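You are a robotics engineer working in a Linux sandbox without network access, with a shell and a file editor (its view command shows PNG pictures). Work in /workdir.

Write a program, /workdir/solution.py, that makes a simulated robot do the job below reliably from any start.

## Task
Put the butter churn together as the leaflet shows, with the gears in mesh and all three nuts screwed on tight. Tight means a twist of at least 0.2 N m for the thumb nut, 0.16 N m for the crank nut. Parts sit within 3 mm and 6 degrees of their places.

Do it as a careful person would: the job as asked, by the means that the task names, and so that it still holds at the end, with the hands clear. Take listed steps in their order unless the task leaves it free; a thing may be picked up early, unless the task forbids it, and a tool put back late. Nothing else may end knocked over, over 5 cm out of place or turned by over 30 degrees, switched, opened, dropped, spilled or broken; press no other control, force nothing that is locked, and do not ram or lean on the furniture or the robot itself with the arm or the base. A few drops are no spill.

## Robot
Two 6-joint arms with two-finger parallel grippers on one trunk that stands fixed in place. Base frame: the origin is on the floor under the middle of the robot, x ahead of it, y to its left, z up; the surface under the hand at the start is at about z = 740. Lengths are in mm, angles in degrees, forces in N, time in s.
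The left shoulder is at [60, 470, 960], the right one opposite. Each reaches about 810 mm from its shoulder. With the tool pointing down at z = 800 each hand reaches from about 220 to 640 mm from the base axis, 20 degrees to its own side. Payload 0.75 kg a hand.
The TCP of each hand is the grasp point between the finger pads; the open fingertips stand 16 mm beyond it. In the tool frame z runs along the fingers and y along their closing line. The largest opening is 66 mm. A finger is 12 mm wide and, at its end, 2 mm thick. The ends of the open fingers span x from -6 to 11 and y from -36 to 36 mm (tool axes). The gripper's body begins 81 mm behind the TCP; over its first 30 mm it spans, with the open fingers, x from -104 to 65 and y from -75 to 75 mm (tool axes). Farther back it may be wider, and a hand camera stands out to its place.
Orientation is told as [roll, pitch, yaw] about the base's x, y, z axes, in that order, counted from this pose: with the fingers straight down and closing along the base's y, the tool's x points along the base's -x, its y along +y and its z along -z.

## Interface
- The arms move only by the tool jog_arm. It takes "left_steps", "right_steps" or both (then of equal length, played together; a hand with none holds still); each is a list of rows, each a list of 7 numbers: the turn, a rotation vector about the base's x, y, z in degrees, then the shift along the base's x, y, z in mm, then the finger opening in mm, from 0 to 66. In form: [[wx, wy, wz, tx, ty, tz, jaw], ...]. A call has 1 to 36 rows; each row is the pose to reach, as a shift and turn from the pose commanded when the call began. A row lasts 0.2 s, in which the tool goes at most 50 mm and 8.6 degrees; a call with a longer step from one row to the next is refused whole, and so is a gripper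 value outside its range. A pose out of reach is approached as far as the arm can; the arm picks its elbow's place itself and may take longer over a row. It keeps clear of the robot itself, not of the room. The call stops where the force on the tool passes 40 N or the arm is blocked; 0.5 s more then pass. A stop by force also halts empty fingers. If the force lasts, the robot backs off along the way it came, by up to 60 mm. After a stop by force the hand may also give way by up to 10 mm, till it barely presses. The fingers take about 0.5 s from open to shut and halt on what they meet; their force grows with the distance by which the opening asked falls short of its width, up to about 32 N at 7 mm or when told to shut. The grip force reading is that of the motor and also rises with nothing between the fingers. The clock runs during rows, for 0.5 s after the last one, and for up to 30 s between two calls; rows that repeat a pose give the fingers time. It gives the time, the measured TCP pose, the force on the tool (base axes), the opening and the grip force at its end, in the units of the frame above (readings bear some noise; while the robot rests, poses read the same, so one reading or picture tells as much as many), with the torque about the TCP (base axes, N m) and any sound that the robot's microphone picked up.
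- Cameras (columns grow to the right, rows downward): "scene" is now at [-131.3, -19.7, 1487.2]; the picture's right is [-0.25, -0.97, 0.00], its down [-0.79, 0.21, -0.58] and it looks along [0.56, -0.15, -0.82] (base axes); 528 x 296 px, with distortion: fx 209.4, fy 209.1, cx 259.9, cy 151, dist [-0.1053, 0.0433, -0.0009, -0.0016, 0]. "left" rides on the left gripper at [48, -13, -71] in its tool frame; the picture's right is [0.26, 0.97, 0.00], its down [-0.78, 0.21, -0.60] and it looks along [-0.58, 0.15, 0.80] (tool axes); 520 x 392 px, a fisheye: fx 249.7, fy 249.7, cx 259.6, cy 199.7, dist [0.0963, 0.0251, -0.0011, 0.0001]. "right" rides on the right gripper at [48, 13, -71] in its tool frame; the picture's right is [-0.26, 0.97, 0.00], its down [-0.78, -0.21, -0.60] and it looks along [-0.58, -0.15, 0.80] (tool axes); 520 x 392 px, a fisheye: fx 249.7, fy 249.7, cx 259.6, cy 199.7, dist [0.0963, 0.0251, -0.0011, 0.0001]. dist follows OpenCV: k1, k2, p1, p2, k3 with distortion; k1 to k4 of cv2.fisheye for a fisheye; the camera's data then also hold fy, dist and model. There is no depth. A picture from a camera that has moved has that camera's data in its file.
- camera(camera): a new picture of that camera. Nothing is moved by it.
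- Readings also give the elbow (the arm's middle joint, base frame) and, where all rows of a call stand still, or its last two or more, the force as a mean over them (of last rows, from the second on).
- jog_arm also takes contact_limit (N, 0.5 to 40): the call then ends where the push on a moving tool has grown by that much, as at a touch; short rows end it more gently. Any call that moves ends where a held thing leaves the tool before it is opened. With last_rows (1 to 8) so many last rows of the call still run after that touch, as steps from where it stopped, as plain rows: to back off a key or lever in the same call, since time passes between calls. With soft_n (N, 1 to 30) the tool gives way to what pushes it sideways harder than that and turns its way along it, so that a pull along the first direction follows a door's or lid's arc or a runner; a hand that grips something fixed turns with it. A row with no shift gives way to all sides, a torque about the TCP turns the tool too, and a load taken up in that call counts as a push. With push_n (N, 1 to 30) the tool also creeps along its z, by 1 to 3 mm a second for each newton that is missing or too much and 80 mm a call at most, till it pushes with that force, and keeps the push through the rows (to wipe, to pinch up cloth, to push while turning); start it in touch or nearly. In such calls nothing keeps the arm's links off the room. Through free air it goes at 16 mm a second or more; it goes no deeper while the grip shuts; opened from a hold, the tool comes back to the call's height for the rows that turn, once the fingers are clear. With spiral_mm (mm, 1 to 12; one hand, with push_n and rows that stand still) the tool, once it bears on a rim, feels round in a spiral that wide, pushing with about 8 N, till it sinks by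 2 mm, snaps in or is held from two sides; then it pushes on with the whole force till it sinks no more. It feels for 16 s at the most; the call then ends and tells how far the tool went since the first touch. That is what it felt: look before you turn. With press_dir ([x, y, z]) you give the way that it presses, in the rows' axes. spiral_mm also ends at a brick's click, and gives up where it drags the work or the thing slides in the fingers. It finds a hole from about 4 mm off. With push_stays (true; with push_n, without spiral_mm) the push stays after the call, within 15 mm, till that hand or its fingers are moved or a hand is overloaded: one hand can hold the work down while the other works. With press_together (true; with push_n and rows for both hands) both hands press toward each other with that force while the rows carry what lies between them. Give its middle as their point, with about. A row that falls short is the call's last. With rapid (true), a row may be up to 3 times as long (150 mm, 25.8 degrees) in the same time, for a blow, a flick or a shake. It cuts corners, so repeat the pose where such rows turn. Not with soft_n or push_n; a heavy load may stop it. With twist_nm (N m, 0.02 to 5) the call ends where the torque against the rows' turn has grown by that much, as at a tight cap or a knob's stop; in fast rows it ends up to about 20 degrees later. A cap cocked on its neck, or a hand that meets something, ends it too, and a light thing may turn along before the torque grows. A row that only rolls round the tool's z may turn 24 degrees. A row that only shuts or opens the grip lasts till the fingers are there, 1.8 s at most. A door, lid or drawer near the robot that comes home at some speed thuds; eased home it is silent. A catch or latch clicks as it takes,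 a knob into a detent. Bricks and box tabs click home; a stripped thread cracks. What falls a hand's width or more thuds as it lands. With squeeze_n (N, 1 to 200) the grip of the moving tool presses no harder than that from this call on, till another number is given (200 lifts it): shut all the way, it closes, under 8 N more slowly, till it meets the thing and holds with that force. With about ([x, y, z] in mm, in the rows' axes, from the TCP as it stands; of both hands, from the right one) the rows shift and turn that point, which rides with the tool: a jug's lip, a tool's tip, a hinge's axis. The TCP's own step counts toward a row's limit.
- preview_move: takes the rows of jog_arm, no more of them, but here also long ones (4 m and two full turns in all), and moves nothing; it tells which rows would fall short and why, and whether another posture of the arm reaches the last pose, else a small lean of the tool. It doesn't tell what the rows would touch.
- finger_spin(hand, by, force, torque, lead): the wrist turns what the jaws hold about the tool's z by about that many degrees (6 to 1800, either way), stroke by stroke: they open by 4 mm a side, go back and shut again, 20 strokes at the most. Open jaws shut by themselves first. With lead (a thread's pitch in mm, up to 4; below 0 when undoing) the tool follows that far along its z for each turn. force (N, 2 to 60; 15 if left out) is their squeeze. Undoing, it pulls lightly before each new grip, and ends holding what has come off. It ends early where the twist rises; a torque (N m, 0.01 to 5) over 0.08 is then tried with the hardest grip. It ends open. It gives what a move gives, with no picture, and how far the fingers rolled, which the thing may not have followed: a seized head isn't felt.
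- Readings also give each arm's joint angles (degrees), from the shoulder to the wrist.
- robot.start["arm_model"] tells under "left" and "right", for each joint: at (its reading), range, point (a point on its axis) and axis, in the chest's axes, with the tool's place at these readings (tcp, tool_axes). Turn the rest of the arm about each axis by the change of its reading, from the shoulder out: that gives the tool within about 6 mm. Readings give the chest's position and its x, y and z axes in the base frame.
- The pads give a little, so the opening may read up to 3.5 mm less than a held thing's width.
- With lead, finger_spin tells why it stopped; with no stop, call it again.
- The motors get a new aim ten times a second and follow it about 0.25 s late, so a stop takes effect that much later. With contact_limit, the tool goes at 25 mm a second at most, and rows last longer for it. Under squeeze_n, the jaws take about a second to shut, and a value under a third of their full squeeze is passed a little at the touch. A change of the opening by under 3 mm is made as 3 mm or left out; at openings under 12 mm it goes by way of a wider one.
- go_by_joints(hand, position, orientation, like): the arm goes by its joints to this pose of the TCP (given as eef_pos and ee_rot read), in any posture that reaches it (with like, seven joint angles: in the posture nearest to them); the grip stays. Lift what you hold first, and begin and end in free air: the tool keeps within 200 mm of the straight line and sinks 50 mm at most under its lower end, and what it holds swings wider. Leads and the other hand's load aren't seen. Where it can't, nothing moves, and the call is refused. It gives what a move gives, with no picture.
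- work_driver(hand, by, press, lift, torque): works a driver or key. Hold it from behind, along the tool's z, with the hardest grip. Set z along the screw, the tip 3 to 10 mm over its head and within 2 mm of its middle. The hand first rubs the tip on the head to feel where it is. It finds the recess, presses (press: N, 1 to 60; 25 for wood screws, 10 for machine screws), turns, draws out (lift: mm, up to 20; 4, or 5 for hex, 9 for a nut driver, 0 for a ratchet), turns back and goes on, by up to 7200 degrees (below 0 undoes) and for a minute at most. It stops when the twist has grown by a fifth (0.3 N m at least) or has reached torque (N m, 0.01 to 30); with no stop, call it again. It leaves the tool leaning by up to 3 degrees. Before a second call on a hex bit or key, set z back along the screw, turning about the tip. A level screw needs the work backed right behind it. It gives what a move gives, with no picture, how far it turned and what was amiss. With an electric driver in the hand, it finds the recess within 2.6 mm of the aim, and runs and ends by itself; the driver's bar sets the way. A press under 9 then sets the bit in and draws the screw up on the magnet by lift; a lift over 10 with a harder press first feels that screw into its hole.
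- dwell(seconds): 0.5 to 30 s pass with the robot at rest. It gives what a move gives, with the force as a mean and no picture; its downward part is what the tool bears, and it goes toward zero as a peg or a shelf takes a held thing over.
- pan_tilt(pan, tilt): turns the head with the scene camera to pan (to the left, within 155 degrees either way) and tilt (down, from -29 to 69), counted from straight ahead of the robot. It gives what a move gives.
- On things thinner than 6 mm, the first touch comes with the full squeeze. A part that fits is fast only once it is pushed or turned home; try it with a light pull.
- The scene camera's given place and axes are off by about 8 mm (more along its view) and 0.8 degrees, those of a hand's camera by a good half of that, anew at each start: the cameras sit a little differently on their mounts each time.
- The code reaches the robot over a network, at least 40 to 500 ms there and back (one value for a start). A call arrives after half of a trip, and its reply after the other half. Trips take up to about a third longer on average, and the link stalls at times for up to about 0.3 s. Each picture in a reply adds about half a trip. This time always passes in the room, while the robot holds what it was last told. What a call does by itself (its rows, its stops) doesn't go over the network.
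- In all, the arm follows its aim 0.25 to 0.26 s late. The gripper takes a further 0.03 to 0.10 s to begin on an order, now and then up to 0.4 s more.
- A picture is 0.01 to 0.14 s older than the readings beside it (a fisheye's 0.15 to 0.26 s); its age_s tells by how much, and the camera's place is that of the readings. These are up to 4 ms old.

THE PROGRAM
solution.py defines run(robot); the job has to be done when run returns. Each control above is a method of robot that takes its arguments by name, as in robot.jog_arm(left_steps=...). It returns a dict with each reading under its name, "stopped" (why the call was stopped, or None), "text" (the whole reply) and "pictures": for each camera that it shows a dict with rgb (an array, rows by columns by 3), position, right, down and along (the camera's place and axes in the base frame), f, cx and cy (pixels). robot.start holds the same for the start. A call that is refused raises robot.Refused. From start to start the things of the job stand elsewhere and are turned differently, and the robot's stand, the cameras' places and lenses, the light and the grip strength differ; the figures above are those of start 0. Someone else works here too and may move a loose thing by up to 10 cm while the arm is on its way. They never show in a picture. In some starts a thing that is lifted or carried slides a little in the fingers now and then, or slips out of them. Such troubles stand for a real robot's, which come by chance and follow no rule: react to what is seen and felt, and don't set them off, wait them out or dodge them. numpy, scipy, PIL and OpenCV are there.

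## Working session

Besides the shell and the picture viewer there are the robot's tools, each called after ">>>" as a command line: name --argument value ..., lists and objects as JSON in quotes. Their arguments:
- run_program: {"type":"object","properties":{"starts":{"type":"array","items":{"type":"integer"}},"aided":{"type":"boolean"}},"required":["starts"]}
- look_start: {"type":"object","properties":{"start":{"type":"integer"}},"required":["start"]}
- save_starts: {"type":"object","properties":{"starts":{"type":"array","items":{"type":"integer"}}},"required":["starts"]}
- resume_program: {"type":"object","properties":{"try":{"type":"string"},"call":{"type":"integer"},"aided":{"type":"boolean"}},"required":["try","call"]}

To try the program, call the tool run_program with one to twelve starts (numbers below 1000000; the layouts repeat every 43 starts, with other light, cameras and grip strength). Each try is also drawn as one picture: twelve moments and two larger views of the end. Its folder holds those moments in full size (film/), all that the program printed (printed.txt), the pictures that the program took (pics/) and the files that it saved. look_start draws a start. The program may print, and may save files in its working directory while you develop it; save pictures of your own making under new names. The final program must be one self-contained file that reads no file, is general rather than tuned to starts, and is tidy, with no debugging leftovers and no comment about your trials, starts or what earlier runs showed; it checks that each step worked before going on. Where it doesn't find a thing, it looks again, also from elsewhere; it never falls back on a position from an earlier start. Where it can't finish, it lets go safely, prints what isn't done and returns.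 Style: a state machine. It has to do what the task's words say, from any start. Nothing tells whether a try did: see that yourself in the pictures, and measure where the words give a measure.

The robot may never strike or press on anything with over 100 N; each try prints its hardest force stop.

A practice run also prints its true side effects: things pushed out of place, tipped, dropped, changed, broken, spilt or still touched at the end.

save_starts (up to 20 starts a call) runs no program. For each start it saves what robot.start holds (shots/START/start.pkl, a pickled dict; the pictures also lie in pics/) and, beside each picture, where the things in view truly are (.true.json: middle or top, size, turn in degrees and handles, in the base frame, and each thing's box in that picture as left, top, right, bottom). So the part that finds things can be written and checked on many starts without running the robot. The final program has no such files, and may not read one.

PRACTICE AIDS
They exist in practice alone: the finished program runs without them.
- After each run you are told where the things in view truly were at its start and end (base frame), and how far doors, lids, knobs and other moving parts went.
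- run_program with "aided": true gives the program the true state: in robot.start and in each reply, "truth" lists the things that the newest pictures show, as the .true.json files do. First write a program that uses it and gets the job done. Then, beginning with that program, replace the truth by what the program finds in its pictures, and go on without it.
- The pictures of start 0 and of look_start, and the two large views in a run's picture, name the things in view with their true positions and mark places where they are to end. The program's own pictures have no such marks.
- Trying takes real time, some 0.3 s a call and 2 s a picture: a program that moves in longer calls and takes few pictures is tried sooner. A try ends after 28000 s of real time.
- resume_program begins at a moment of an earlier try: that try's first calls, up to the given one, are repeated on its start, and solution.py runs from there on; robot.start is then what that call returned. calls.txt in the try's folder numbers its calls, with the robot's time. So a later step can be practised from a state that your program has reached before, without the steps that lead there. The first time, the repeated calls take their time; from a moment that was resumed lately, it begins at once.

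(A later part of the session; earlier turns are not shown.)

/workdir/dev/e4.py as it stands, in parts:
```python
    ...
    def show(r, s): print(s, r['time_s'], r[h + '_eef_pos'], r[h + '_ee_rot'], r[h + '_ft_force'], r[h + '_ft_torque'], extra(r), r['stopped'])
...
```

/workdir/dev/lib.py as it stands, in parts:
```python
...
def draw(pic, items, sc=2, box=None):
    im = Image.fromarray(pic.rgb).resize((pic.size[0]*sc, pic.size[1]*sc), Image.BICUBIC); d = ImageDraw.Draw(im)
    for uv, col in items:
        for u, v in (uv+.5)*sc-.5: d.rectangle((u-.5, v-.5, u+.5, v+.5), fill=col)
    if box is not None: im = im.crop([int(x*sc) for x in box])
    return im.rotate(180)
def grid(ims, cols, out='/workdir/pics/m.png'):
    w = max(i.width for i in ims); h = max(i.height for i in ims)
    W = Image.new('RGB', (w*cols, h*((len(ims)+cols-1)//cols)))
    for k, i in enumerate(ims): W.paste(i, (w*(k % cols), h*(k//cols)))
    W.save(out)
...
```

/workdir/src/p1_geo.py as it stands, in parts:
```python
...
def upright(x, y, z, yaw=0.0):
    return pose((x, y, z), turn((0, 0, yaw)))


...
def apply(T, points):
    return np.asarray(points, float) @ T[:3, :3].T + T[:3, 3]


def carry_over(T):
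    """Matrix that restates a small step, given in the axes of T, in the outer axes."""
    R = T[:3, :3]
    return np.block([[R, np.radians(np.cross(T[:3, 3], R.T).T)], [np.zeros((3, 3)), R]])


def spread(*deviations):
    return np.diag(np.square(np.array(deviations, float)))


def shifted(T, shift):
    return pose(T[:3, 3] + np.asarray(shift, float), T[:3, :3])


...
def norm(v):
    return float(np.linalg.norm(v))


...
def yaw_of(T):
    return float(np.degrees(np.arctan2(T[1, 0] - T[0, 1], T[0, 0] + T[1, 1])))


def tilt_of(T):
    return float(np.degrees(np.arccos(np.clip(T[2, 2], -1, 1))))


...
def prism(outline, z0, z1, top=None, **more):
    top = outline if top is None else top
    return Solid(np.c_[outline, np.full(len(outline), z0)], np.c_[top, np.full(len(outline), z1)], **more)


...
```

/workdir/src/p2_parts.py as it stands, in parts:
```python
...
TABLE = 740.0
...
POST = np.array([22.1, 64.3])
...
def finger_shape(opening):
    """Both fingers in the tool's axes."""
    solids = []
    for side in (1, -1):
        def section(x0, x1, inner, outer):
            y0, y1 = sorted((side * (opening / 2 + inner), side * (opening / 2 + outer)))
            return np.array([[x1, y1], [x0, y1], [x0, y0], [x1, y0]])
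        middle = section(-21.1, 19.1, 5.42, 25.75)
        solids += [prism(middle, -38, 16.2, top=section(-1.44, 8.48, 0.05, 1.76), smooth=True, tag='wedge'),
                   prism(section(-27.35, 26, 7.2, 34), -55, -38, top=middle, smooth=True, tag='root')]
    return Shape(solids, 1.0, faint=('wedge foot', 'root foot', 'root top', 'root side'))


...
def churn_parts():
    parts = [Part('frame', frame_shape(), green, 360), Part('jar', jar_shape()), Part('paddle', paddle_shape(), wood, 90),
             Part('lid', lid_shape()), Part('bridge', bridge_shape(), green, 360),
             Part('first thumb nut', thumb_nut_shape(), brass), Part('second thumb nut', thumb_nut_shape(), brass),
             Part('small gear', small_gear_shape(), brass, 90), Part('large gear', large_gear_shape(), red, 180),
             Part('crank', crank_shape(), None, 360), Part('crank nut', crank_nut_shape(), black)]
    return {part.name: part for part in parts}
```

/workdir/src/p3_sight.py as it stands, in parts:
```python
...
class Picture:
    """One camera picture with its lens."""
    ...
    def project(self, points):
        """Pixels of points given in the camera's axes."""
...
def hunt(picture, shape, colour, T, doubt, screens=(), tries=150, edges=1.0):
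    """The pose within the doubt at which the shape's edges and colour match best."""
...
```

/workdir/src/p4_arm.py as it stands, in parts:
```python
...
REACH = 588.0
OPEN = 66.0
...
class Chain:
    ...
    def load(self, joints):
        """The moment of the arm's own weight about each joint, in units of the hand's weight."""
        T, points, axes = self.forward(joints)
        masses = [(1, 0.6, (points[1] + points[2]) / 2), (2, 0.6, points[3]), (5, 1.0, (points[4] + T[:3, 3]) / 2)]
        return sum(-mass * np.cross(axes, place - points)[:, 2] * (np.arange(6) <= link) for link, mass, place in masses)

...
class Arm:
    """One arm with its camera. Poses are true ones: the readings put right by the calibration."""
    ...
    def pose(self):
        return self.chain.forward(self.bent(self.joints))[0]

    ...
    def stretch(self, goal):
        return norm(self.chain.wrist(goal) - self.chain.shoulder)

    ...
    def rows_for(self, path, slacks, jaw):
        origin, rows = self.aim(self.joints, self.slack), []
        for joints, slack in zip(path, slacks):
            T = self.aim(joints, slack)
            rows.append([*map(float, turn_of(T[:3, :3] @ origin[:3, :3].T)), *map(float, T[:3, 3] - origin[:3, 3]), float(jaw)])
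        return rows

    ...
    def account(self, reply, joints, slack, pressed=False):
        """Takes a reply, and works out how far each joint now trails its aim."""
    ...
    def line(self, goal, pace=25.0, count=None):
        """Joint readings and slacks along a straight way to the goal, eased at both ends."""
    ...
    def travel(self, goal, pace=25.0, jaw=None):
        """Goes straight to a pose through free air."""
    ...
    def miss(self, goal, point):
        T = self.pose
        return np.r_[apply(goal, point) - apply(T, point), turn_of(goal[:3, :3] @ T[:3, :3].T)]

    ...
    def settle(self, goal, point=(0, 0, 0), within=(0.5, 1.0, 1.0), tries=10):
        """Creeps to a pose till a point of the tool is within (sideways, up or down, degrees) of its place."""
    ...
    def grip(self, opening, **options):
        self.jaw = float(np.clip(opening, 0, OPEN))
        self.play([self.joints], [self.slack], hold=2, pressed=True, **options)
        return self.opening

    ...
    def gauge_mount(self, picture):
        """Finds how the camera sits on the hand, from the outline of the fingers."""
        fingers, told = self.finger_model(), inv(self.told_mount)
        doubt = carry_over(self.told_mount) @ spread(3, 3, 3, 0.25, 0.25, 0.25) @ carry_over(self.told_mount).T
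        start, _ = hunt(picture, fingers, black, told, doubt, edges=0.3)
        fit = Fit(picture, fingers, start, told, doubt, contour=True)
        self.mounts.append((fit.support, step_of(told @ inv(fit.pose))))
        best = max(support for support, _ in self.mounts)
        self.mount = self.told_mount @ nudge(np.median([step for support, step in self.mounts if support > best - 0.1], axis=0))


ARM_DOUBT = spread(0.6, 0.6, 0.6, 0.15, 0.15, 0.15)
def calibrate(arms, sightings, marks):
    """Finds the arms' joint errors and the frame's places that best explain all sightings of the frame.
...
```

View /workdir/pics/m.png

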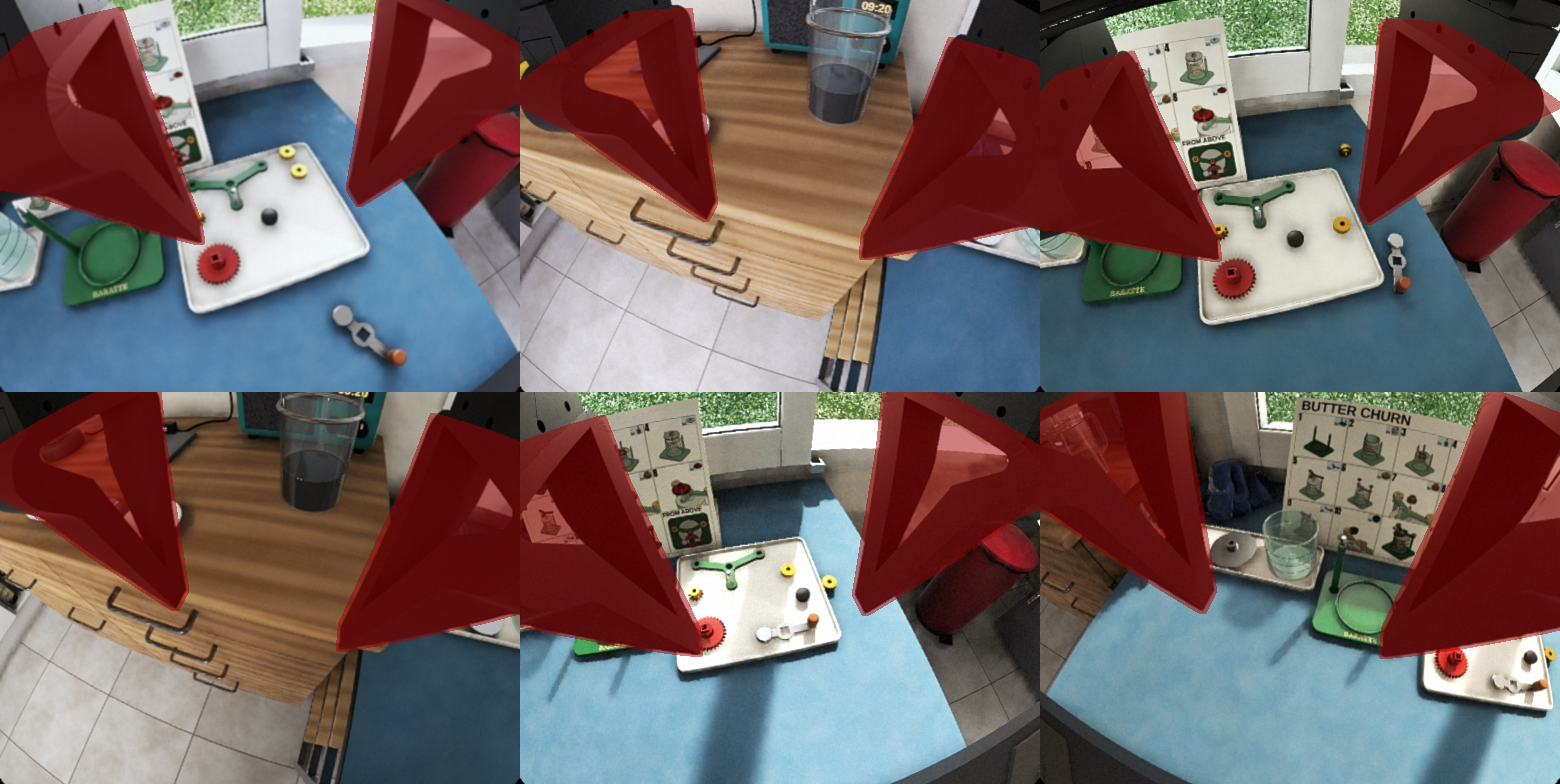

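```bash
cd /workdir; python3 - <<'E'
s=open('src/p4_arm.py').read()
s=s.replace("spread(3, 3, 3, 0.25, 0.25, 0.25)","spread(3.5, 3.5, 5, 0.25, 0.25, 0.25)")
open('src/p4_arm.py','w').write(s)
s=open('src/p2_parts.py').read()
s=s.replace('''                   prism(section(-27.35, 26, 7.2, 34), -55, -38, top=middle, smooth=True, tag='root')]''','''                   prism(section(-27.35, 26, 7.2, 34), -55, -38, top=middle, smooth=True, tag='root'),
                   prism(section(-36, 0, 6, 34), -81, -55, top=section(-27.35, 0, 7.2, 34), smooth=True, tag='root')]''')
open('src/p2_parts.py','w').write(s)
E
cat > dev/hooks.py <<'E'
# ---------------------------------------------------------------- dev hooks
import pickle, time, traceback, base64, zlib, os
np.set_printoptions(suppress=True, linewidth=200, precision=2)
class Tap:
    """logs every call"""
    def __init__(s, robot, n=0):
        s.r = robot; s.start = robot.start; s.n = n; s.log = []; s.Refused = robot.Refused; s.truth = robot.start.get('truth'); s.time = robot.start.get('time_s')
    def __getattr__(s, name):
        if name.startswith('__') or name == 'r': raise AttributeError(name)
        def call(**kw):
            s.n += 1
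            rep = getattr(s.r, name)(**kw)
            s.log.append(dict(n=s.n, name=name, kw=kw, rep={k: v for k, v in rep.items() if k != 'pictures'}))
            if rep.get('truth'): s.truth = rep['truth']
            s.time = rep.get('time_s', s.time)
            return rep
        return call
    def __getstate__(s): return dict(n=s.n)
    def __setstate__(s, d): s.__dict__.update(d)
TRUE = {'frame': ('churn frame', (0.66, 0), 90), 'bridge': ('churn bridge', (-10, 0), 90), 'large gear': ('large gear', (0, 0), 90), 'small gear': ('small gear', (0, 0), 90),
        'first thumb nut': ('thumb nut', (0, 0), 0), 'second thumb nut': ('thumb nut', (0, 0), 0), 'crank nut': ('crank nut', (0, 0), 0), 'crank': ('crank', (3, 0), 0),
        'lid': ('churn lid', (0, 0), 0), 'jar': ('churn jar', (0, 0), 0), 'paddle': ('churn paddle', (0, 0), 0)}
def true_items(truth, name):
    return [t for t in (truth or []) if t['name'] == TRUE[name][0]]
def true_pose(truth, name, near=None):
    L = true_items(truth, name)
    if not L: return None
    t = L[-1] if name.startswith('second') else L[0]
    if near is not None: t = min(L, key=lambda t: norm(np.array(t['centre']) - near))
    _, c, dy = TRUE[name]
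    return upright(t['centre'][0], t['centre'][1], t['foot_top_z'][0], t['yaw'] + dy) @ pose((-c[0], -c[1], 0))
def brief(T): return f'({T[0,3]:.1f},{T[1,3]:.1f},{T[2,3]:.1f} yaw {yaw_of(T):.1f} tilt {tilt_of(T):.1f})'
def told(truth, name): return [(t['centre'][:2], t['foot_top_z'], t['yaw'], t['tilt']) for t in true_items(truth, name)]
def extra(r): return [l for l in r['text'].split('\n') if not l.startswith(('left_', 'right_', 'chest', 'head', 'time', 'left joints', 'right joints', 'stops so far'))]
def plain(x):
    if isinstance(x, Fit): return {k: v for k, v in x.__dict__.items()}
    return x
def dump_state(job):
    arms = {a.side: dict(errors=a.errors, mount=a.mount, mounts=a.mounts, slack=a.slack, jaw=a.jaw, told_mount=a.told_mount, chain=a.chain.__dict__, joints=a.joints, opening=a.opening) for a in (job.left, job.right)}
    keep = {k: v for k, v in job.__dict__.items() if k in getattr(job, 'SAVED', ())}
    return dict(n=job.robot.n, arms=arms, parts={k: {a: b for a, b in p.__dict__.items() if a not in ('shape', 'colour')} for k, p in job.parts.items()}, keep=keep,
                sightings=[(a.side, j, dict(pose=f.pose, weights=f.weights), m) for a, j, f, m in job.sightings], marks=job.marks)
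def load_state(job, d):
    for side, v in d['arms'].items():
        a = getattr(job, side)
        for k, x in v.items():
            if k == 'chain': a.chain.__dict__.update(x)
            else: setattr(a, k, x)
    for k, v in d['parts'].items(): job.parts[k].__dict__.update(v)
    job.__dict__.update(d['keep']); job.marks = d['marks']; job.sightings = []
    for side, j, f, m in d['sightings']:
        g = Fit.__new__(Fit); g.__dict__.update(f); job.sightings.append((getattr(job, side), j, g, m))
    job.robot.n = d['n']
E
cat > dev/x1.py <<'E'
RESTING = spread(8, 8, 0.3, 0.2, 0.2, 5)
class Job:
    def __init__(self, robot):
        self.robot = robot
        self.left, self.right = Arm(robot, 'left'), Arm(robot, 'right')
        self.parts = churn_parts()
        self.sightings, self.marks = [], []
        self.shots = []

    def snap(self, arm, gauge=False):
        p = arm.snap(gauge)
        self.shots.append(dict(n=self.robot.n, side=arm.side, joints=arm.joints, camera=p.camera, tool=p.tool, mount=arm.mount, opening=arm.opening, fits=[], truth=self.robot.truth))
        return p

    def measure(self, picture, part, expected, doubt, camera=ARM_DOUBT, search=True, screens=()):
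        T = inv(picture.camera) @ expected
        lever = carry_over(inv(T))
        doubt = doubt + lever @ camera @ lever.T
        screens = [(s.shape, inv(picture.camera) @ s.pose) for s in screens]
        start = hunt(picture, part.shape, part.colour, T, doubt, screens)[0] if search else T
        fit = Fit(picture, part.shape, start, T, doubt, screens)
        self.shots[-1]['fits'].append((part.name, T, plain(fit)))
        return fit

    def over(self, arm, place, offset, lean=0, roll=0):
        while True:
            axes = arm.axes(place, lean, roll)
            T = pose(place - axes @ np.array(offset, float), axes)
            if arm.stretch(T) < REACH - 6: return T
            lean += 1

    def study_frame(self, arm, offset, lean, roll, wide, gauge=False):
        frame = self.parts['frame']
        arm.travel(self.over(arm, apply(frame.pose, (0, 0, 50)), offset, lean, roll), 40)
        p = self.snap(arm, gauge)
        fit = self.measure(p, frame, frame.pose, RESTING, spread(*[wide * 3] * 3, *[wide] * 3))
        print(self.robot.n, arm.side, 'frame', round(fit.support, 2), fit.count, brief(p.camera @ fit.pose), 'mount', arm.mounts[-1])
        if fit.support > 0.5:
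            self.sightings.append((arm, p.joints, fit, len(self.marks) - 1))
            self.marks = list(calibrate([self.left, self.right], self.sightings, self.marks))
            frame.pose = upright(*self.marks[-1][:2], TABLE, self.marks[-1][2])

    def park(self, arm):
        s = 1 if arm.side == 'left' else -1
        place = np.array([330, s * 380, 1010.])
        arm.travel(pose(place, arm.axes(place, 0, -s * 20)), 40, OPEN)

    def both(self, goals, pace=12):
        arms = (self.left, self.right)
        count = max(len(a.line(g, pace)[0]) for a, g in zip(arms, goals))
        lines = [a.line(g, count=count) for a, g in zip(arms, goals)]
        rows = {a.side + '_steps': a.rows_for(*l, a.jaw) for a, l in zip(arms, lines)}
        reply = self.robot.jog_arm(**rows)
        for a, (path, slacks) in zip(arms, lines):
            a.account(reply, path[-1], slacks[-1], pressed=True)
        return reply

    def setup(self):
        frame = self.parts['frame']
        for name, part in self.parts.items(): part.pose = true_pose(self.robot.truth, name)
        self.marks = [np.array([*frame.pose[:2, 3], yaw_of(frame.pose)])]
        for arm in (self.left, self.right): self.park(arm)
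        for arm, s in ((self.left, 1), (self.right, -1)):
            self.study_frame(arm, (-50, 0, 230), 10, 0, 4, True)
            self.study_frame(arm, (-20, 0, 200), 35, s * 25, 2, True)
            self.study_frame(arm, (-30, 0, 170), 30, -s * 20, 1.5, True)
            self.park(arm)
        print(self.left.errors, self.right.errors, self.marks, [round(s[2].misfit) for s in self.sightings], told(self.robot.truth, 'frame'))

    def drag(self):
        frame = self.parts['frame']; arms = (self.left, self.right)
        grips = []
        for arm, s in zip(arms, (1, -1)):
            G = self.over(arm, apply(frame.pose, (POST[0], s * POST[1], 80)), (2, 0, 6), 35)
            arm.travel(G @ pose((0, 0, -80)), 40, 46)
            p = self.snap(arm); fit = self.measure(p, frame, frame.pose, spread(2, 2, .3, .2, .2, 1), spread(2, 2, 2, .6, .6, .6))
            seen = p.camera @ fit.pose
            print('pre', fit.support, brief(seen), brief(frame.pose))
            G = seen @ inv(frame.pose) @ G
            arm.travel(G, 15); print(arm.miss(G, (0, 0, 0))); arm.settle(G, within=(1, 1.5, 1.5)); print(self.robot.n, arm.miss(G, (0, 0, 0)))
            self.snap(arm)
        for arm in arms:
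            print('grip', arm.grip(0), arm.reply[arm.side + '_grasp_force'], arm.force)
            grips.append(inv(frame.pose) @ arm.pose)
        y0 = frame.pose[1, 3]
        for T in (upright(450, y0, TABLE), upright(380, y0, TABLE), upright(305, y0, TABLE), upright(305, -45, TABLE)):
            r = self.both([T @ g for g in grips])
            print(self.robot.n, r['stopped'], extra(r), [(a.force, a.miss(T @ g, (0, 0, 0))) for a, g in zip(arms, grips)], told(self.robot.truth, 'frame'))
        frame.pose = T
        for arm in arms:
            self.snap(arm); arm.grip(46)
        for arm in arms:
            arm.travel(arm.pose @ pose((0, 0, -70)), 20); arm.travel(shifted(arm.pose, (0, 0, 70)), 30); self.park(arm)
        self.marks.append(np.array([305, -45, 0.]))
        for arm, s in ((self.left, 1), (self.right, -1)):
            self.study_frame(arm, (-30, 0, 190), 0, 0, 1.5, True)
            self.study_frame(arm, (-20, 0, 170), 5, s * 70, 1)
            self.study_frame(arm, (-20, 0, 170), 5, -s * 70, 1)
            self.study_frame(arm, (-20, 0, 170), 25, 0, 1)
            self.park(arm)
        print(self.left.errors, self.right.errors, self.marks, [round(s[2].misfit) for s in self.sightings], told(self.robot.truth, 'frame'))
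E
cat > dev/main1.py <<'E'
def run(robot):
    job = Job(Tap(robot)); states = {}
    try:
        if RESUME: load_state(job, pickle.loads(zlib.decompress(base64.b64decode(RESUME))))
        for name in STEPS:
            t = time.time(); getattr(job, name)(); states[name] = dump_state(job)
            print('==', name, 'done at call', job.robot.n, 'time', job.robot.time, 'real', round(time.time() - t))
    except Exception:
        traceback.print_exc(file=__import__('sys').stdout)
    pickle.dump(dict(log=job.robot.log, shots=job.shots, states=states, start={k: v for k, v in robot.start.items() if k != 'pictures'}), open('log.pkl', 'wb'))
E
cat > dev/mk.py <<'E'
# usage: mk.py "files" "steps" [run:state]
import sys, glob, pickle, base64, zlib
files=sorted(glob.glob('/workdir/src/p[1-4]*.py'))+['/workdir/dev/hooks.py']+['/workdir/dev/'+f+'.py' for f in sys.argv[1].split()]+['/workdir/dev/main1.py']
s='\n\n'.join(open(f).read() for f in files)
res=''
if len(sys.argv)>3:
    run,st=sys.argv[3].split(':'); d=pickle.load(open(f'/workdir/runs/{run}/log.pkl','rb'))['states'][st]; res=base64.b64encode(zlib.compress(pickle.dumps(d))).decode(); print('resume at call',d['n'])
s+=f'\nSTEPS={sys.argv[2].split()!r}\nRESUME={res!r}\n'
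compile(s,'solution.py','exec'); open('/workdir/solution.py','w').write(s)
E
python3 dev/mk.py x1 "setup drag"
```

```text
(no output)
```

>>> run_program --starts '[0]' --aided true

```text
start 0: the program ran to its end; ended at 152 s after 68 calls; force stops 0; side effects: none; picture: runs/007_start0/film.png
truly, at the start (base frame, mm): churn frame middle [523.0, -60.0, 814.0], turned -90.0 degrees; churn jar middle [591.0, 101.0, 796.0], turned -90.0 degrees; churn paddle middle [589.0, 348.0, 817.0], turned -90.0 degrees; churn lid middle [589.0, 234.0, 759.0], turned -90.0 degrees; churn bridge middle [578.0, -280.0, 768.0], turned -90.0 degrees; small gear middle [538.0, -212.0, 754.0], turned -90.0 degrees; large gear middle [456.0, -228.0, 760.0], turned -90.0 degrees; crank middle [263.0, -429.0, 757.0], turned 99.0 degrees; thumb nut middle [593.0, -408.0, 753.0], turned -90.0 degrees; thumb nut middle [547.0, -394.0, 753.0], turned 178.0 degrees; crank nut middle [445.0, -313.0, 755.0], turned 26.0 degrees; enamel tray middle [518.0, -310.0, 747.0], turned -90.0 degrees; enamel tray middle [589.0, 220.0, 750.0], turned -90.0 degrees; butter churn leaflet middle [748.0, -60.0, 873.0], turned -90.0 degrees
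truly, at the end (base frame, mm): churn frame middle [325.0, -50.0, 814.0], turned -89.0 degrees; churn jar middle [591.0, 101.0, 796.0], turned -90.0 degrees; churn paddle middle [589.0, 348.0, 817.0], turned -90.0 degrees; churn lid middle [589.0, 234.0, 759.0], turned -90.0 degrees; churn bridge middle [578.0, -280.0, 768.0], turned -90.0 degrees; small gear middle [538.0, -212.0, 754.0], turned -90.0 degrees; large gear middle [456.0, -228.0, 760.0], turned -90.0 degrees; crank middle [263.0, -429.0, 757.0], turned 99.0 degrees; thumb nut middle [593.0, -408.0, 753.0], turned -90.0 degrees; thumb nut middle [547.0, -394.0, 753.0], turned 178.0 degrees; crank nut middle [445.0, -313.0, 755.0], turned 26.0 degrees; enamel tray middle [518.0, -310.0, 747.0], turned -90.0 degrees; coffee jug middle [627.0, 600.0, 975.0], turned 0.0 degrees; enamel tray middle [589.0, 220.0, 750.0], turned -90.0 degrees; radio tuning knob middle [749.0, 541.0, 956.0], turned to 0.0 degrees (shut 0.0, open 270.0)
truly, parts that move: radio tuning knob turns from 0 (shut) to 270 (open) degrees: 0 at the start, 0 to 0 on the way, 0 at the end
,-54.3,743.4 yaw 0.9 tilt 0.6) (505.2,-58.8,740.0 yaw 0.3 tilt 0.0)
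[-0.81 -5.16 -0.33 -0.09  0.43 -0.45]
33 [ 0.58  0.04 -0.01  1.2  -0.68 -0.03]
grip 12.7 31.8 [-1.5  1.9  1.9]
grip 12.7 31.6 [2.8 3.2 0.4]
37 None [] [(array([ 13.3, -12.2,  -6.3]), array([-3.81, -0.45,  0.48,  0.15,  0.34, -0.29])), (array([12.6,  6.4,  0.4]), array([-2.09,  4.04,  0.13, -0.54, -0.  ,  0.75]))] [([470.0, -61.0], [740.0, 889.0], -91.0, 0)]
38 None [] [(array([ 8.3, -9.5, -5.9]), array([-7.44, -3.48,  1.13,  0.1 ,  0.54, -0.46])), (array([ 9.9,  5.8, -0.7]), array([-4.87,  7.35, -0.09,  0.14, -0.33,  1.29]))] [([402.0, -60.0], [740.0, 888.0], -92.0, 0)]
39 None [] [(array([ 8.5, -8.4, -7.3]), array([-11.61,  -5.87,   1.05,   0.11,   0.76,  -0.89])), (array([9.4, 5.2, 0.2]), array([-7.97,  9.24, -1.61,  0.17,  0.13,  2.07]))] [([327.0, -59.0], [740.0, 889.0], -93.0, 0)]
40 None [] [(array([  9.2, -10.5,  -8.9]), array([-5.13, -3.15,  1.07, -0.24,  0.82, -0.48])), (array([ -5.6, -14.5,  10.1]), array([-9.08, 12.1 , -1.09,  0.78,  0.07,  2.66]))] [([325.0, -50.0], [740.0, 889.0], -89.0, 0)]
52 left frame 0.66 772 (307.6,-40.3,743.1 yaw 2.4 tilt 1.4) mount (0.9806201550387597, array([ 2.37, -1.57, -1.46, -0.06,  0.17,  0.07]))
54 left frame 0.79 741 (306.7,-45.0,743.8 yaw 0.9 tilt 0.8) mount (0.9806201550387597, array([ 2.37, -1.57, -1.46, -0.06,  0.17,  0.07]))
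56 left frame 0.64 658 (307.6,-50.2,743.8 yaw 0.6 tilt 0.4) mount (0.9806201550387597, array([ 2.37, -1.57, -1.46, -0.06,  0.17,  0.07]))
58 left frame 0.78 814 (309.6,-53.9,740.6 yaw 0.7 tilt 0.3) mount (0.9806201550387597, array([ 2.37, -1.57, -1.46, -0.06,  0.17,  0.07]))
61 right frame 0.75 775 (311.0,-61.7,747.0 yaw 1.2 tilt 1.1) mount (0.9730769230769231, array([ 2.18,  3.56, -2.68,  0.3 ,  0.23, -0.08]))
63 right frame 0.8 774 (320.0,-46.1,741.5 yaw 2.0 tilt 0.5) mount (0.9730769230769231, array([ 2.18,  3.56, -2.68,  0.3 ,  0.23, -0.08]))
65 right frame 0.7 758 (323.6,-43.7,742.2 yaw 1.9 tilt 0.7) mount (0.9730769230769231, array([ 2.18,  3.56, -2.68,  0.3 ,  0.23, -0.08]))
67 right frame 0.76 812 (324.3,-41.4,741.2 yaw 1.9 tilt 0.1) mount (0.9730769230769231, array([ 2.18,  3.56, -2.68,  0.3 ,  0.23, -0.08]))
[-0.12 -0.53  0.15 -1.68  2.52  2.03  0.08 -0.02] [ 2.11  0.55 -0.75 -3.95 -0.62 -5.84 -0.72 -0.34] [array([522.54, -52.62,   0.6 ]), array([322.08, -44.56,   1.76])] [33, 7, 28, 236, 19, 8, 26, 4, 11, 3, 2, 4, 20, 4] [([325.0, -50.0], [740.0, 888.0], -89.0, 0)]
== drag done at call 68 time 152.3 real 56
```

```bash
cd /workdir; head -20 runs/007_start0/printed.txt | cut -c1-250; cat > dev/show.py <<'E'
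# usage: show.py run cols size [zoom] calls...
from lib import *
import glob
def load_pic(run,n,side):
    f=f'/workdir/runs/{run}/pics/{n:03d}_{side}'
    d=json.load(open(f+'.json')); d['rgb']=np.array(Image.open(f+'.png').convert('RGB')); return Picture(d)
def load_log(run): return pickle.load(open(f'/workdir/runs/{run}/log.pkl','rb'))
if __name__=='__main__':
    run,cols,size=sys.argv[1],int(sys.argv[2]),int(sys.argv[3]); L=load_log(run); S={s['n']:s for s in L['shots']}; ims=[]
    args=sys.argv[4:]
    if len(args)==1 and '-' in args[0]:
        a,b=args[0].split('-'); z=''.join(c for c in b if c.isalpha()); b=b.rstrip('zrZ'); args=[f'{n}{z}' for n in S if int(a)<=n<=int(b)]
    for a in args:
        n=int(a.rstrip('zrZ')); s=S[n]; p=load_pic(run,n,s['side']); F=[f for _,_,f in s['fits'] if 'pixels' in f]
        items=[]
        if 'r' not in a:
            for f in F:
                good=(f['strength']>5)&(np.abs(f['offsets'])<.9); items+=[(f['pixels'][good],'magenta'),(f['pixels'][~good],'yellow')]
        if 'z' in a.lower():
            if F and 'z' in a: uv=F[0]['pixels']; m=(uv.min(0)+uv.max(0))/2; h=np.ptp(uv,axis=0).max()/2+15
            else: m=p.project(apply(inv(s['mount']),(0,0,20))); h=100
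            im=draw(p,items,int(np.ceil(size/2/h)),(*(m-h),*(m+h))).resize((size,size),Image.LANCZOS)
        else: im=draw(p,items,2).resize((size,size*392//520),Image.LANCZOS)
        ImageDraw.Draw(im).text((3,3),str(n),fill='red'); ims.append(im)
    grid(ims,cols)
E
rm -f pics/m*.png; cd dev; python3 show.py 007_start0 4 390 0-52
```

```text
4 left frame 0.69 845 (521.2,-78.9,739.6 yaw -1.5 tilt 3.6) mount (0.9571984435797666, array([ 2.48, -1.68, -1.13, -0.07,  0.11,  0.07]))
6 left frame 0.68 842 (513.9,-47.3,739.4 yaw -1.2 tilt 0.9) mount (0.953307392996109, array([ 2.69, -1.61, -1.19, -0.05,  0.  ,  0.07]))
8 left frame 0.63 809 (513.5,-45.4,739.2 yaw 0.5 tilt 0.3) mount (0.9649805447470817, array([ 2.28, -1.7 , -1.14, -0.07,  0.22,  0.06]))
11 right frame 0.57 820 (510.6,-56.9,730.4 yaw -8.9 tilt 3.3) mount (0.9461538461538461, array([ 2.25,  3.41, -2.34,  0.26,  0.2 , -0.07]))
13 right frame 0.71 845 (498.7,-61.6,734.1 yaw -1.2 tilt 2.7) mount (0.9076923076923077, array([ 2.22,  3.4 , -2.41,  0.22,  0.22, -0.09]))
15 right frame 0.75 790 (495.9,-58.3,742.6 yaw 0.5 tilt 1.5) mount (0.9153846153846154, array([ 2.26,  3.43, -2.4 ,  0.27,  0.21, -0.06]))
[ 1.57 -1.42  0.78 -2.22  3.53  3.64 -0.12  0.03] [ 2.77 -1.83  1.61 -3.87  0.53 -5.23  0.27 -0.2 ] [array([505.21, -58.82,   0.31])] [15, 4, 15, 112, 8, 18] [([523.0, -60.0], [740.0, 888.0], -90.0, 0)]
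== setup done at call 16 time 37.8 real 18
pre 0.6352201257861635 (503.8,-63.4,744.4 yaw 0.2 tilt 0.8) (505.2,-58.8,740.0 yaw 0.3 tilt 0.0)
[ 0.67 -0.88  2.73 -0.15  0.3   0.23]
20 [-0.15  0.37 -0.07 -0.43 -0.14  0.2 ]
pre 0.631911532385466 (505.2,-54.3,743.4 yaw 0.9 tilt 0.6) (505.2,-58.8,740.0 yaw 0.3 tilt 0.0)
[-0.81 -5.16 -0.33 -0.09  0.43 -0.45]
33 [ 0.58  0.04 -0.01  1.2  -0.68 -0.03]
grip 12.7 31.8 [-1.5  1.9  1.9]
grip 12.7 31.6 [2.8 3.2 0.4]
37 None [] [(array([ 13.3, -12.2,  -6.3]), array([-3.81, -0.45,  0.48,  0.15,  0.34, -0.29])), (array([12.6,  6.4,  0.4]), array([-2.09,  4.04,  0.13, -0.54, -0.  ,  0.75]))] [([470.0, -61.0], [740.0, 889.0], -91.0, 0)]
38 None [] [(array([ 8.3, -9.5, -5.9]), array([-7.44, -3.48,  1.13,  0.1 ,  0.54, -0.46])), (array([ 9.9,  5.8, -0.7]), array([-4.87,  7.35, -0.09,  0.14, -0.33,  1.29]))] [([402.0, -60.0], [740.0, 888.0], -92.0, 0)]
39 None [] [(array([ 8.5, -8.4, -7.3]), array([-11.61,  -5.87,   1.05,   0.11,   0.76,  -0.89])), (array([9.4, 5.2, 0.2]), array([-7.97,  9.24, -1.61,  0.17,  0.13,  2.07]))] [([327.0, -59.0], [740.0, 889.0], -93.0, 0)]
40 None [] [(array([  9.2, -10.5,  -8.9]), array([-5.13, -3.15,  1.07, -0.24,  0.82, -0.48])), (array([ -5.6, -14.5,  10.1]), array([-9.08, 12.1 , -1.09,  0.78,  0.07,  2.66]))] [([325.0, -50.0], [740.0, 889.0], -89.0, 0)]Traceback (most recent call last):
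  File "/workdir/dev/show.py", line 14, in <module>
    n=int(a.rstrip('zrZ')); s=S[n]; p=load_pic(run,n,s['side']); F=[f for _,_,f in s['fits'] if 'pixels' in f]
                                      ~~~~~~~~^^^^^^^^^^^^^^^^^
  File "/workdir/dev/show.py", line 6, in load_pic
    d=json.load(open(f+'.json')); d['rgb']=np.array(Image.open(f+'.png').convert('RGB')); return Picture(d)
                ~~~~^^^^^^^^^^^
FileNotFoundError: [Errno 2] No such file or directory: '/workdir/runs/007_start0/pics/004_left.json'
```

View /workdir/pics/m.png

```text
The path /workdir/pics/m.png does not exist. Please provide a valid path.
```

```bash
cd /workdir; ls runs/007_start0/pics | tr '\n' ' '; head -12 runs/007_start0/calls.txt | cut -c1-150; sed -i "s|    f=f'/workdir/runs/{run}/pics/{n:03d}_{side}'|    f=f'/workdir/runs/{run}/pics/{n-1:03d}_{side}'\n    if not os.path.exists(f+'.json'): f=f'/workdir/runs/{run}/pics/{n+1:03d}_{side}'|" dev/show.py
```

```text
000_left.json 000_left.png 000_right.json 000_right.png 000_scene.json 000_scene.png 005_left.json 005_left.png 008_left.json 008_left.png 010_left.json 010_left.png 014_right.json 014_right.png 017_right.json 017_right.png 019_right.json 019_right.png 023_left.json 023_left.png 027_left.json 027_left.png 029_right.json 029_right.png 043_right.json 043_right.png 053_left.json 053_left.png 055_right.json 055_right.png 067_left.json 067_left.png 070_left.json 070_left.png 072_left.json 072_left.png 076_left.json 076_left.png 080_right.json 080_right.png 082_right.json 082_right.png 085_right.json 085_right.png 087_right.json 087_right.png 1 3.7 s jog_arm
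2 6.7 s jog_arm
3 10.4 s jog_arm
4 10.7 s camera
5 13.8 s jog_arm
6 14.1 s camera
7 17.7 s jog_arm
8 18.0 s camera
9 22.4 s jog_arm
10 25.6 s jog_arm
11 25.9 s camera
12 29.4 s jog_arm
```

```bash
cd /workdir; python3 - <<'E'
s=open('dev/show.py').read()
a=s.index('def load_pic'); b=s.index('def load_log')
s=s[:a]+'''_files={}
def load_pic(run,n,side=None):
    if run not in _files:
        calls=[e['n'] for e in load_log(run)['log'] if e['name']=='camera']
        fs=sorted(glob.glob(f'/workdir/runs/{run}/pics/*.json'),key=lambda f:int(os.path.basename(f).split('_')[0]))
        fs=[f[:-5] for f in fs if not f.endswith('.true.json')]
        _files[run]=dict(zip(calls,fs[-len(calls):]))
    f=_files[run][n]
    d=json.load(open(f+'.json')); d['rgb']=np.array(Image.open(f+'.png').convert('RGB')); return Picture(d)
'''+s[b:]
open('dev/show.py','w').write(s)
E
rm -f pics/m*.png; cd dev; python3 show.py 007_start0 4 390 0-52
```

```text
(no output)
```

View /workdir/pics/m.png

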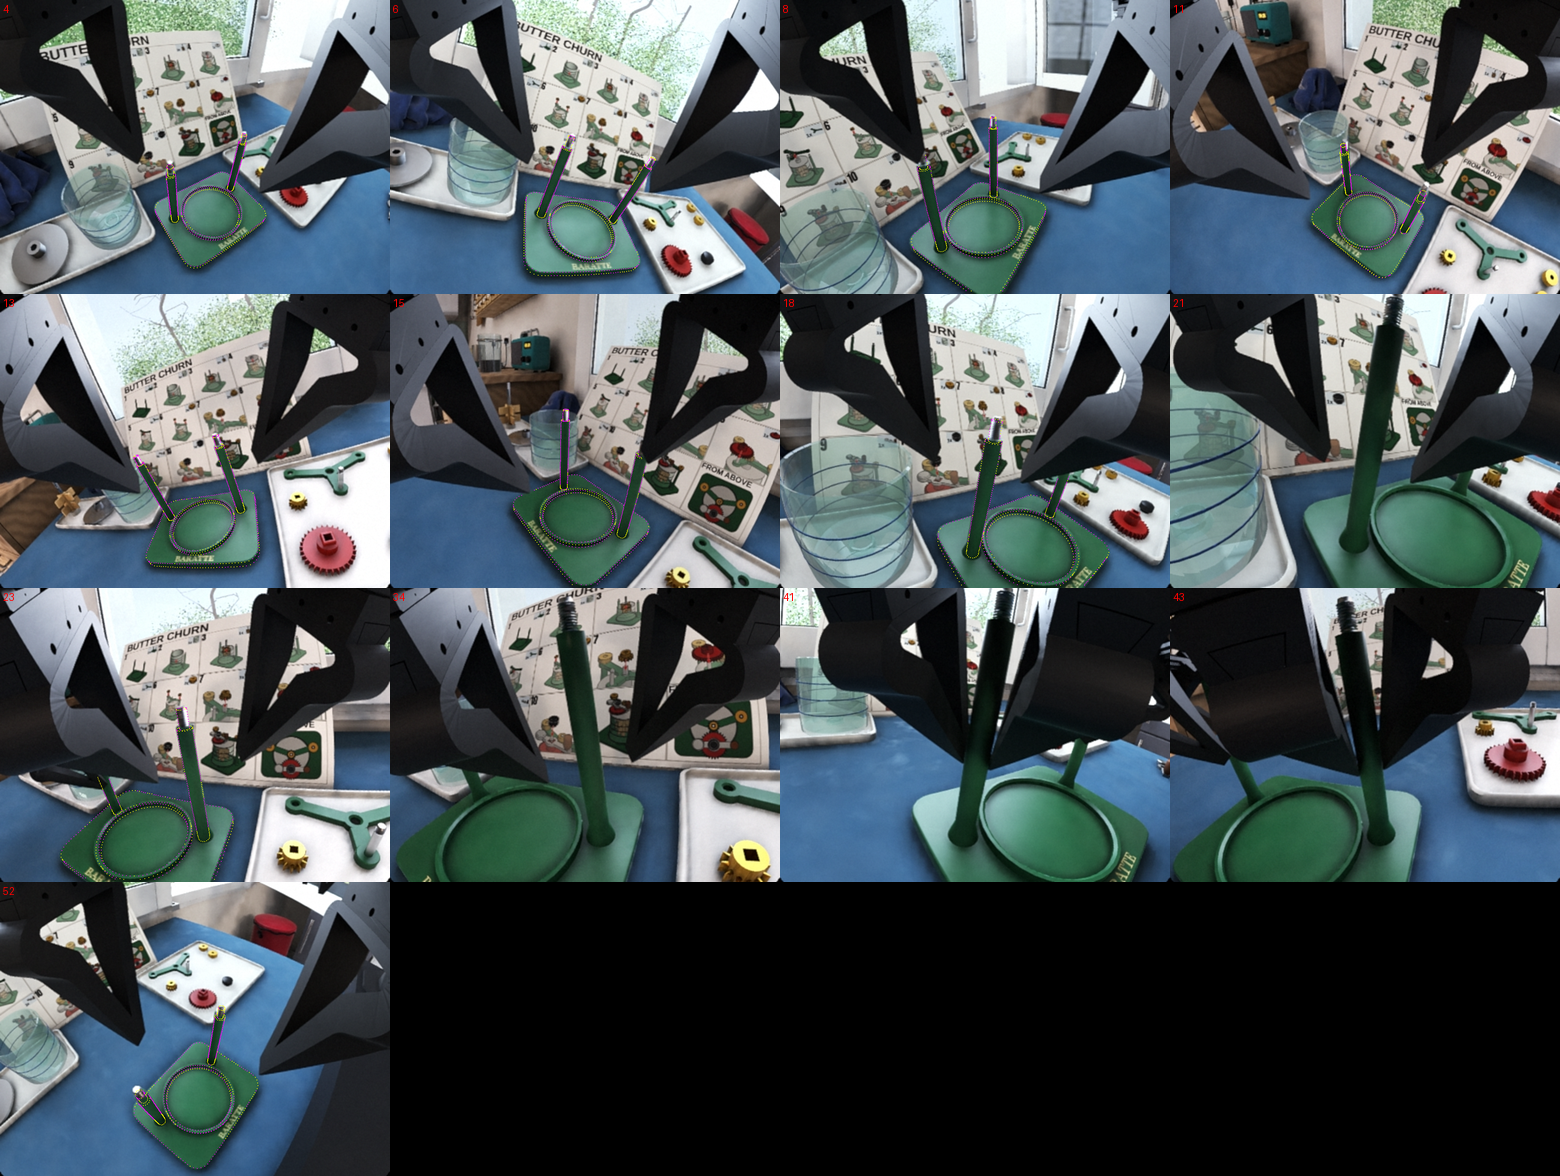

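```bash
cd /workdir/dev; rm -f ../pics/m*.png; python3 show.py 007_start0 2 700 11z 4z 52z 56z
```

```text
(no output)
```

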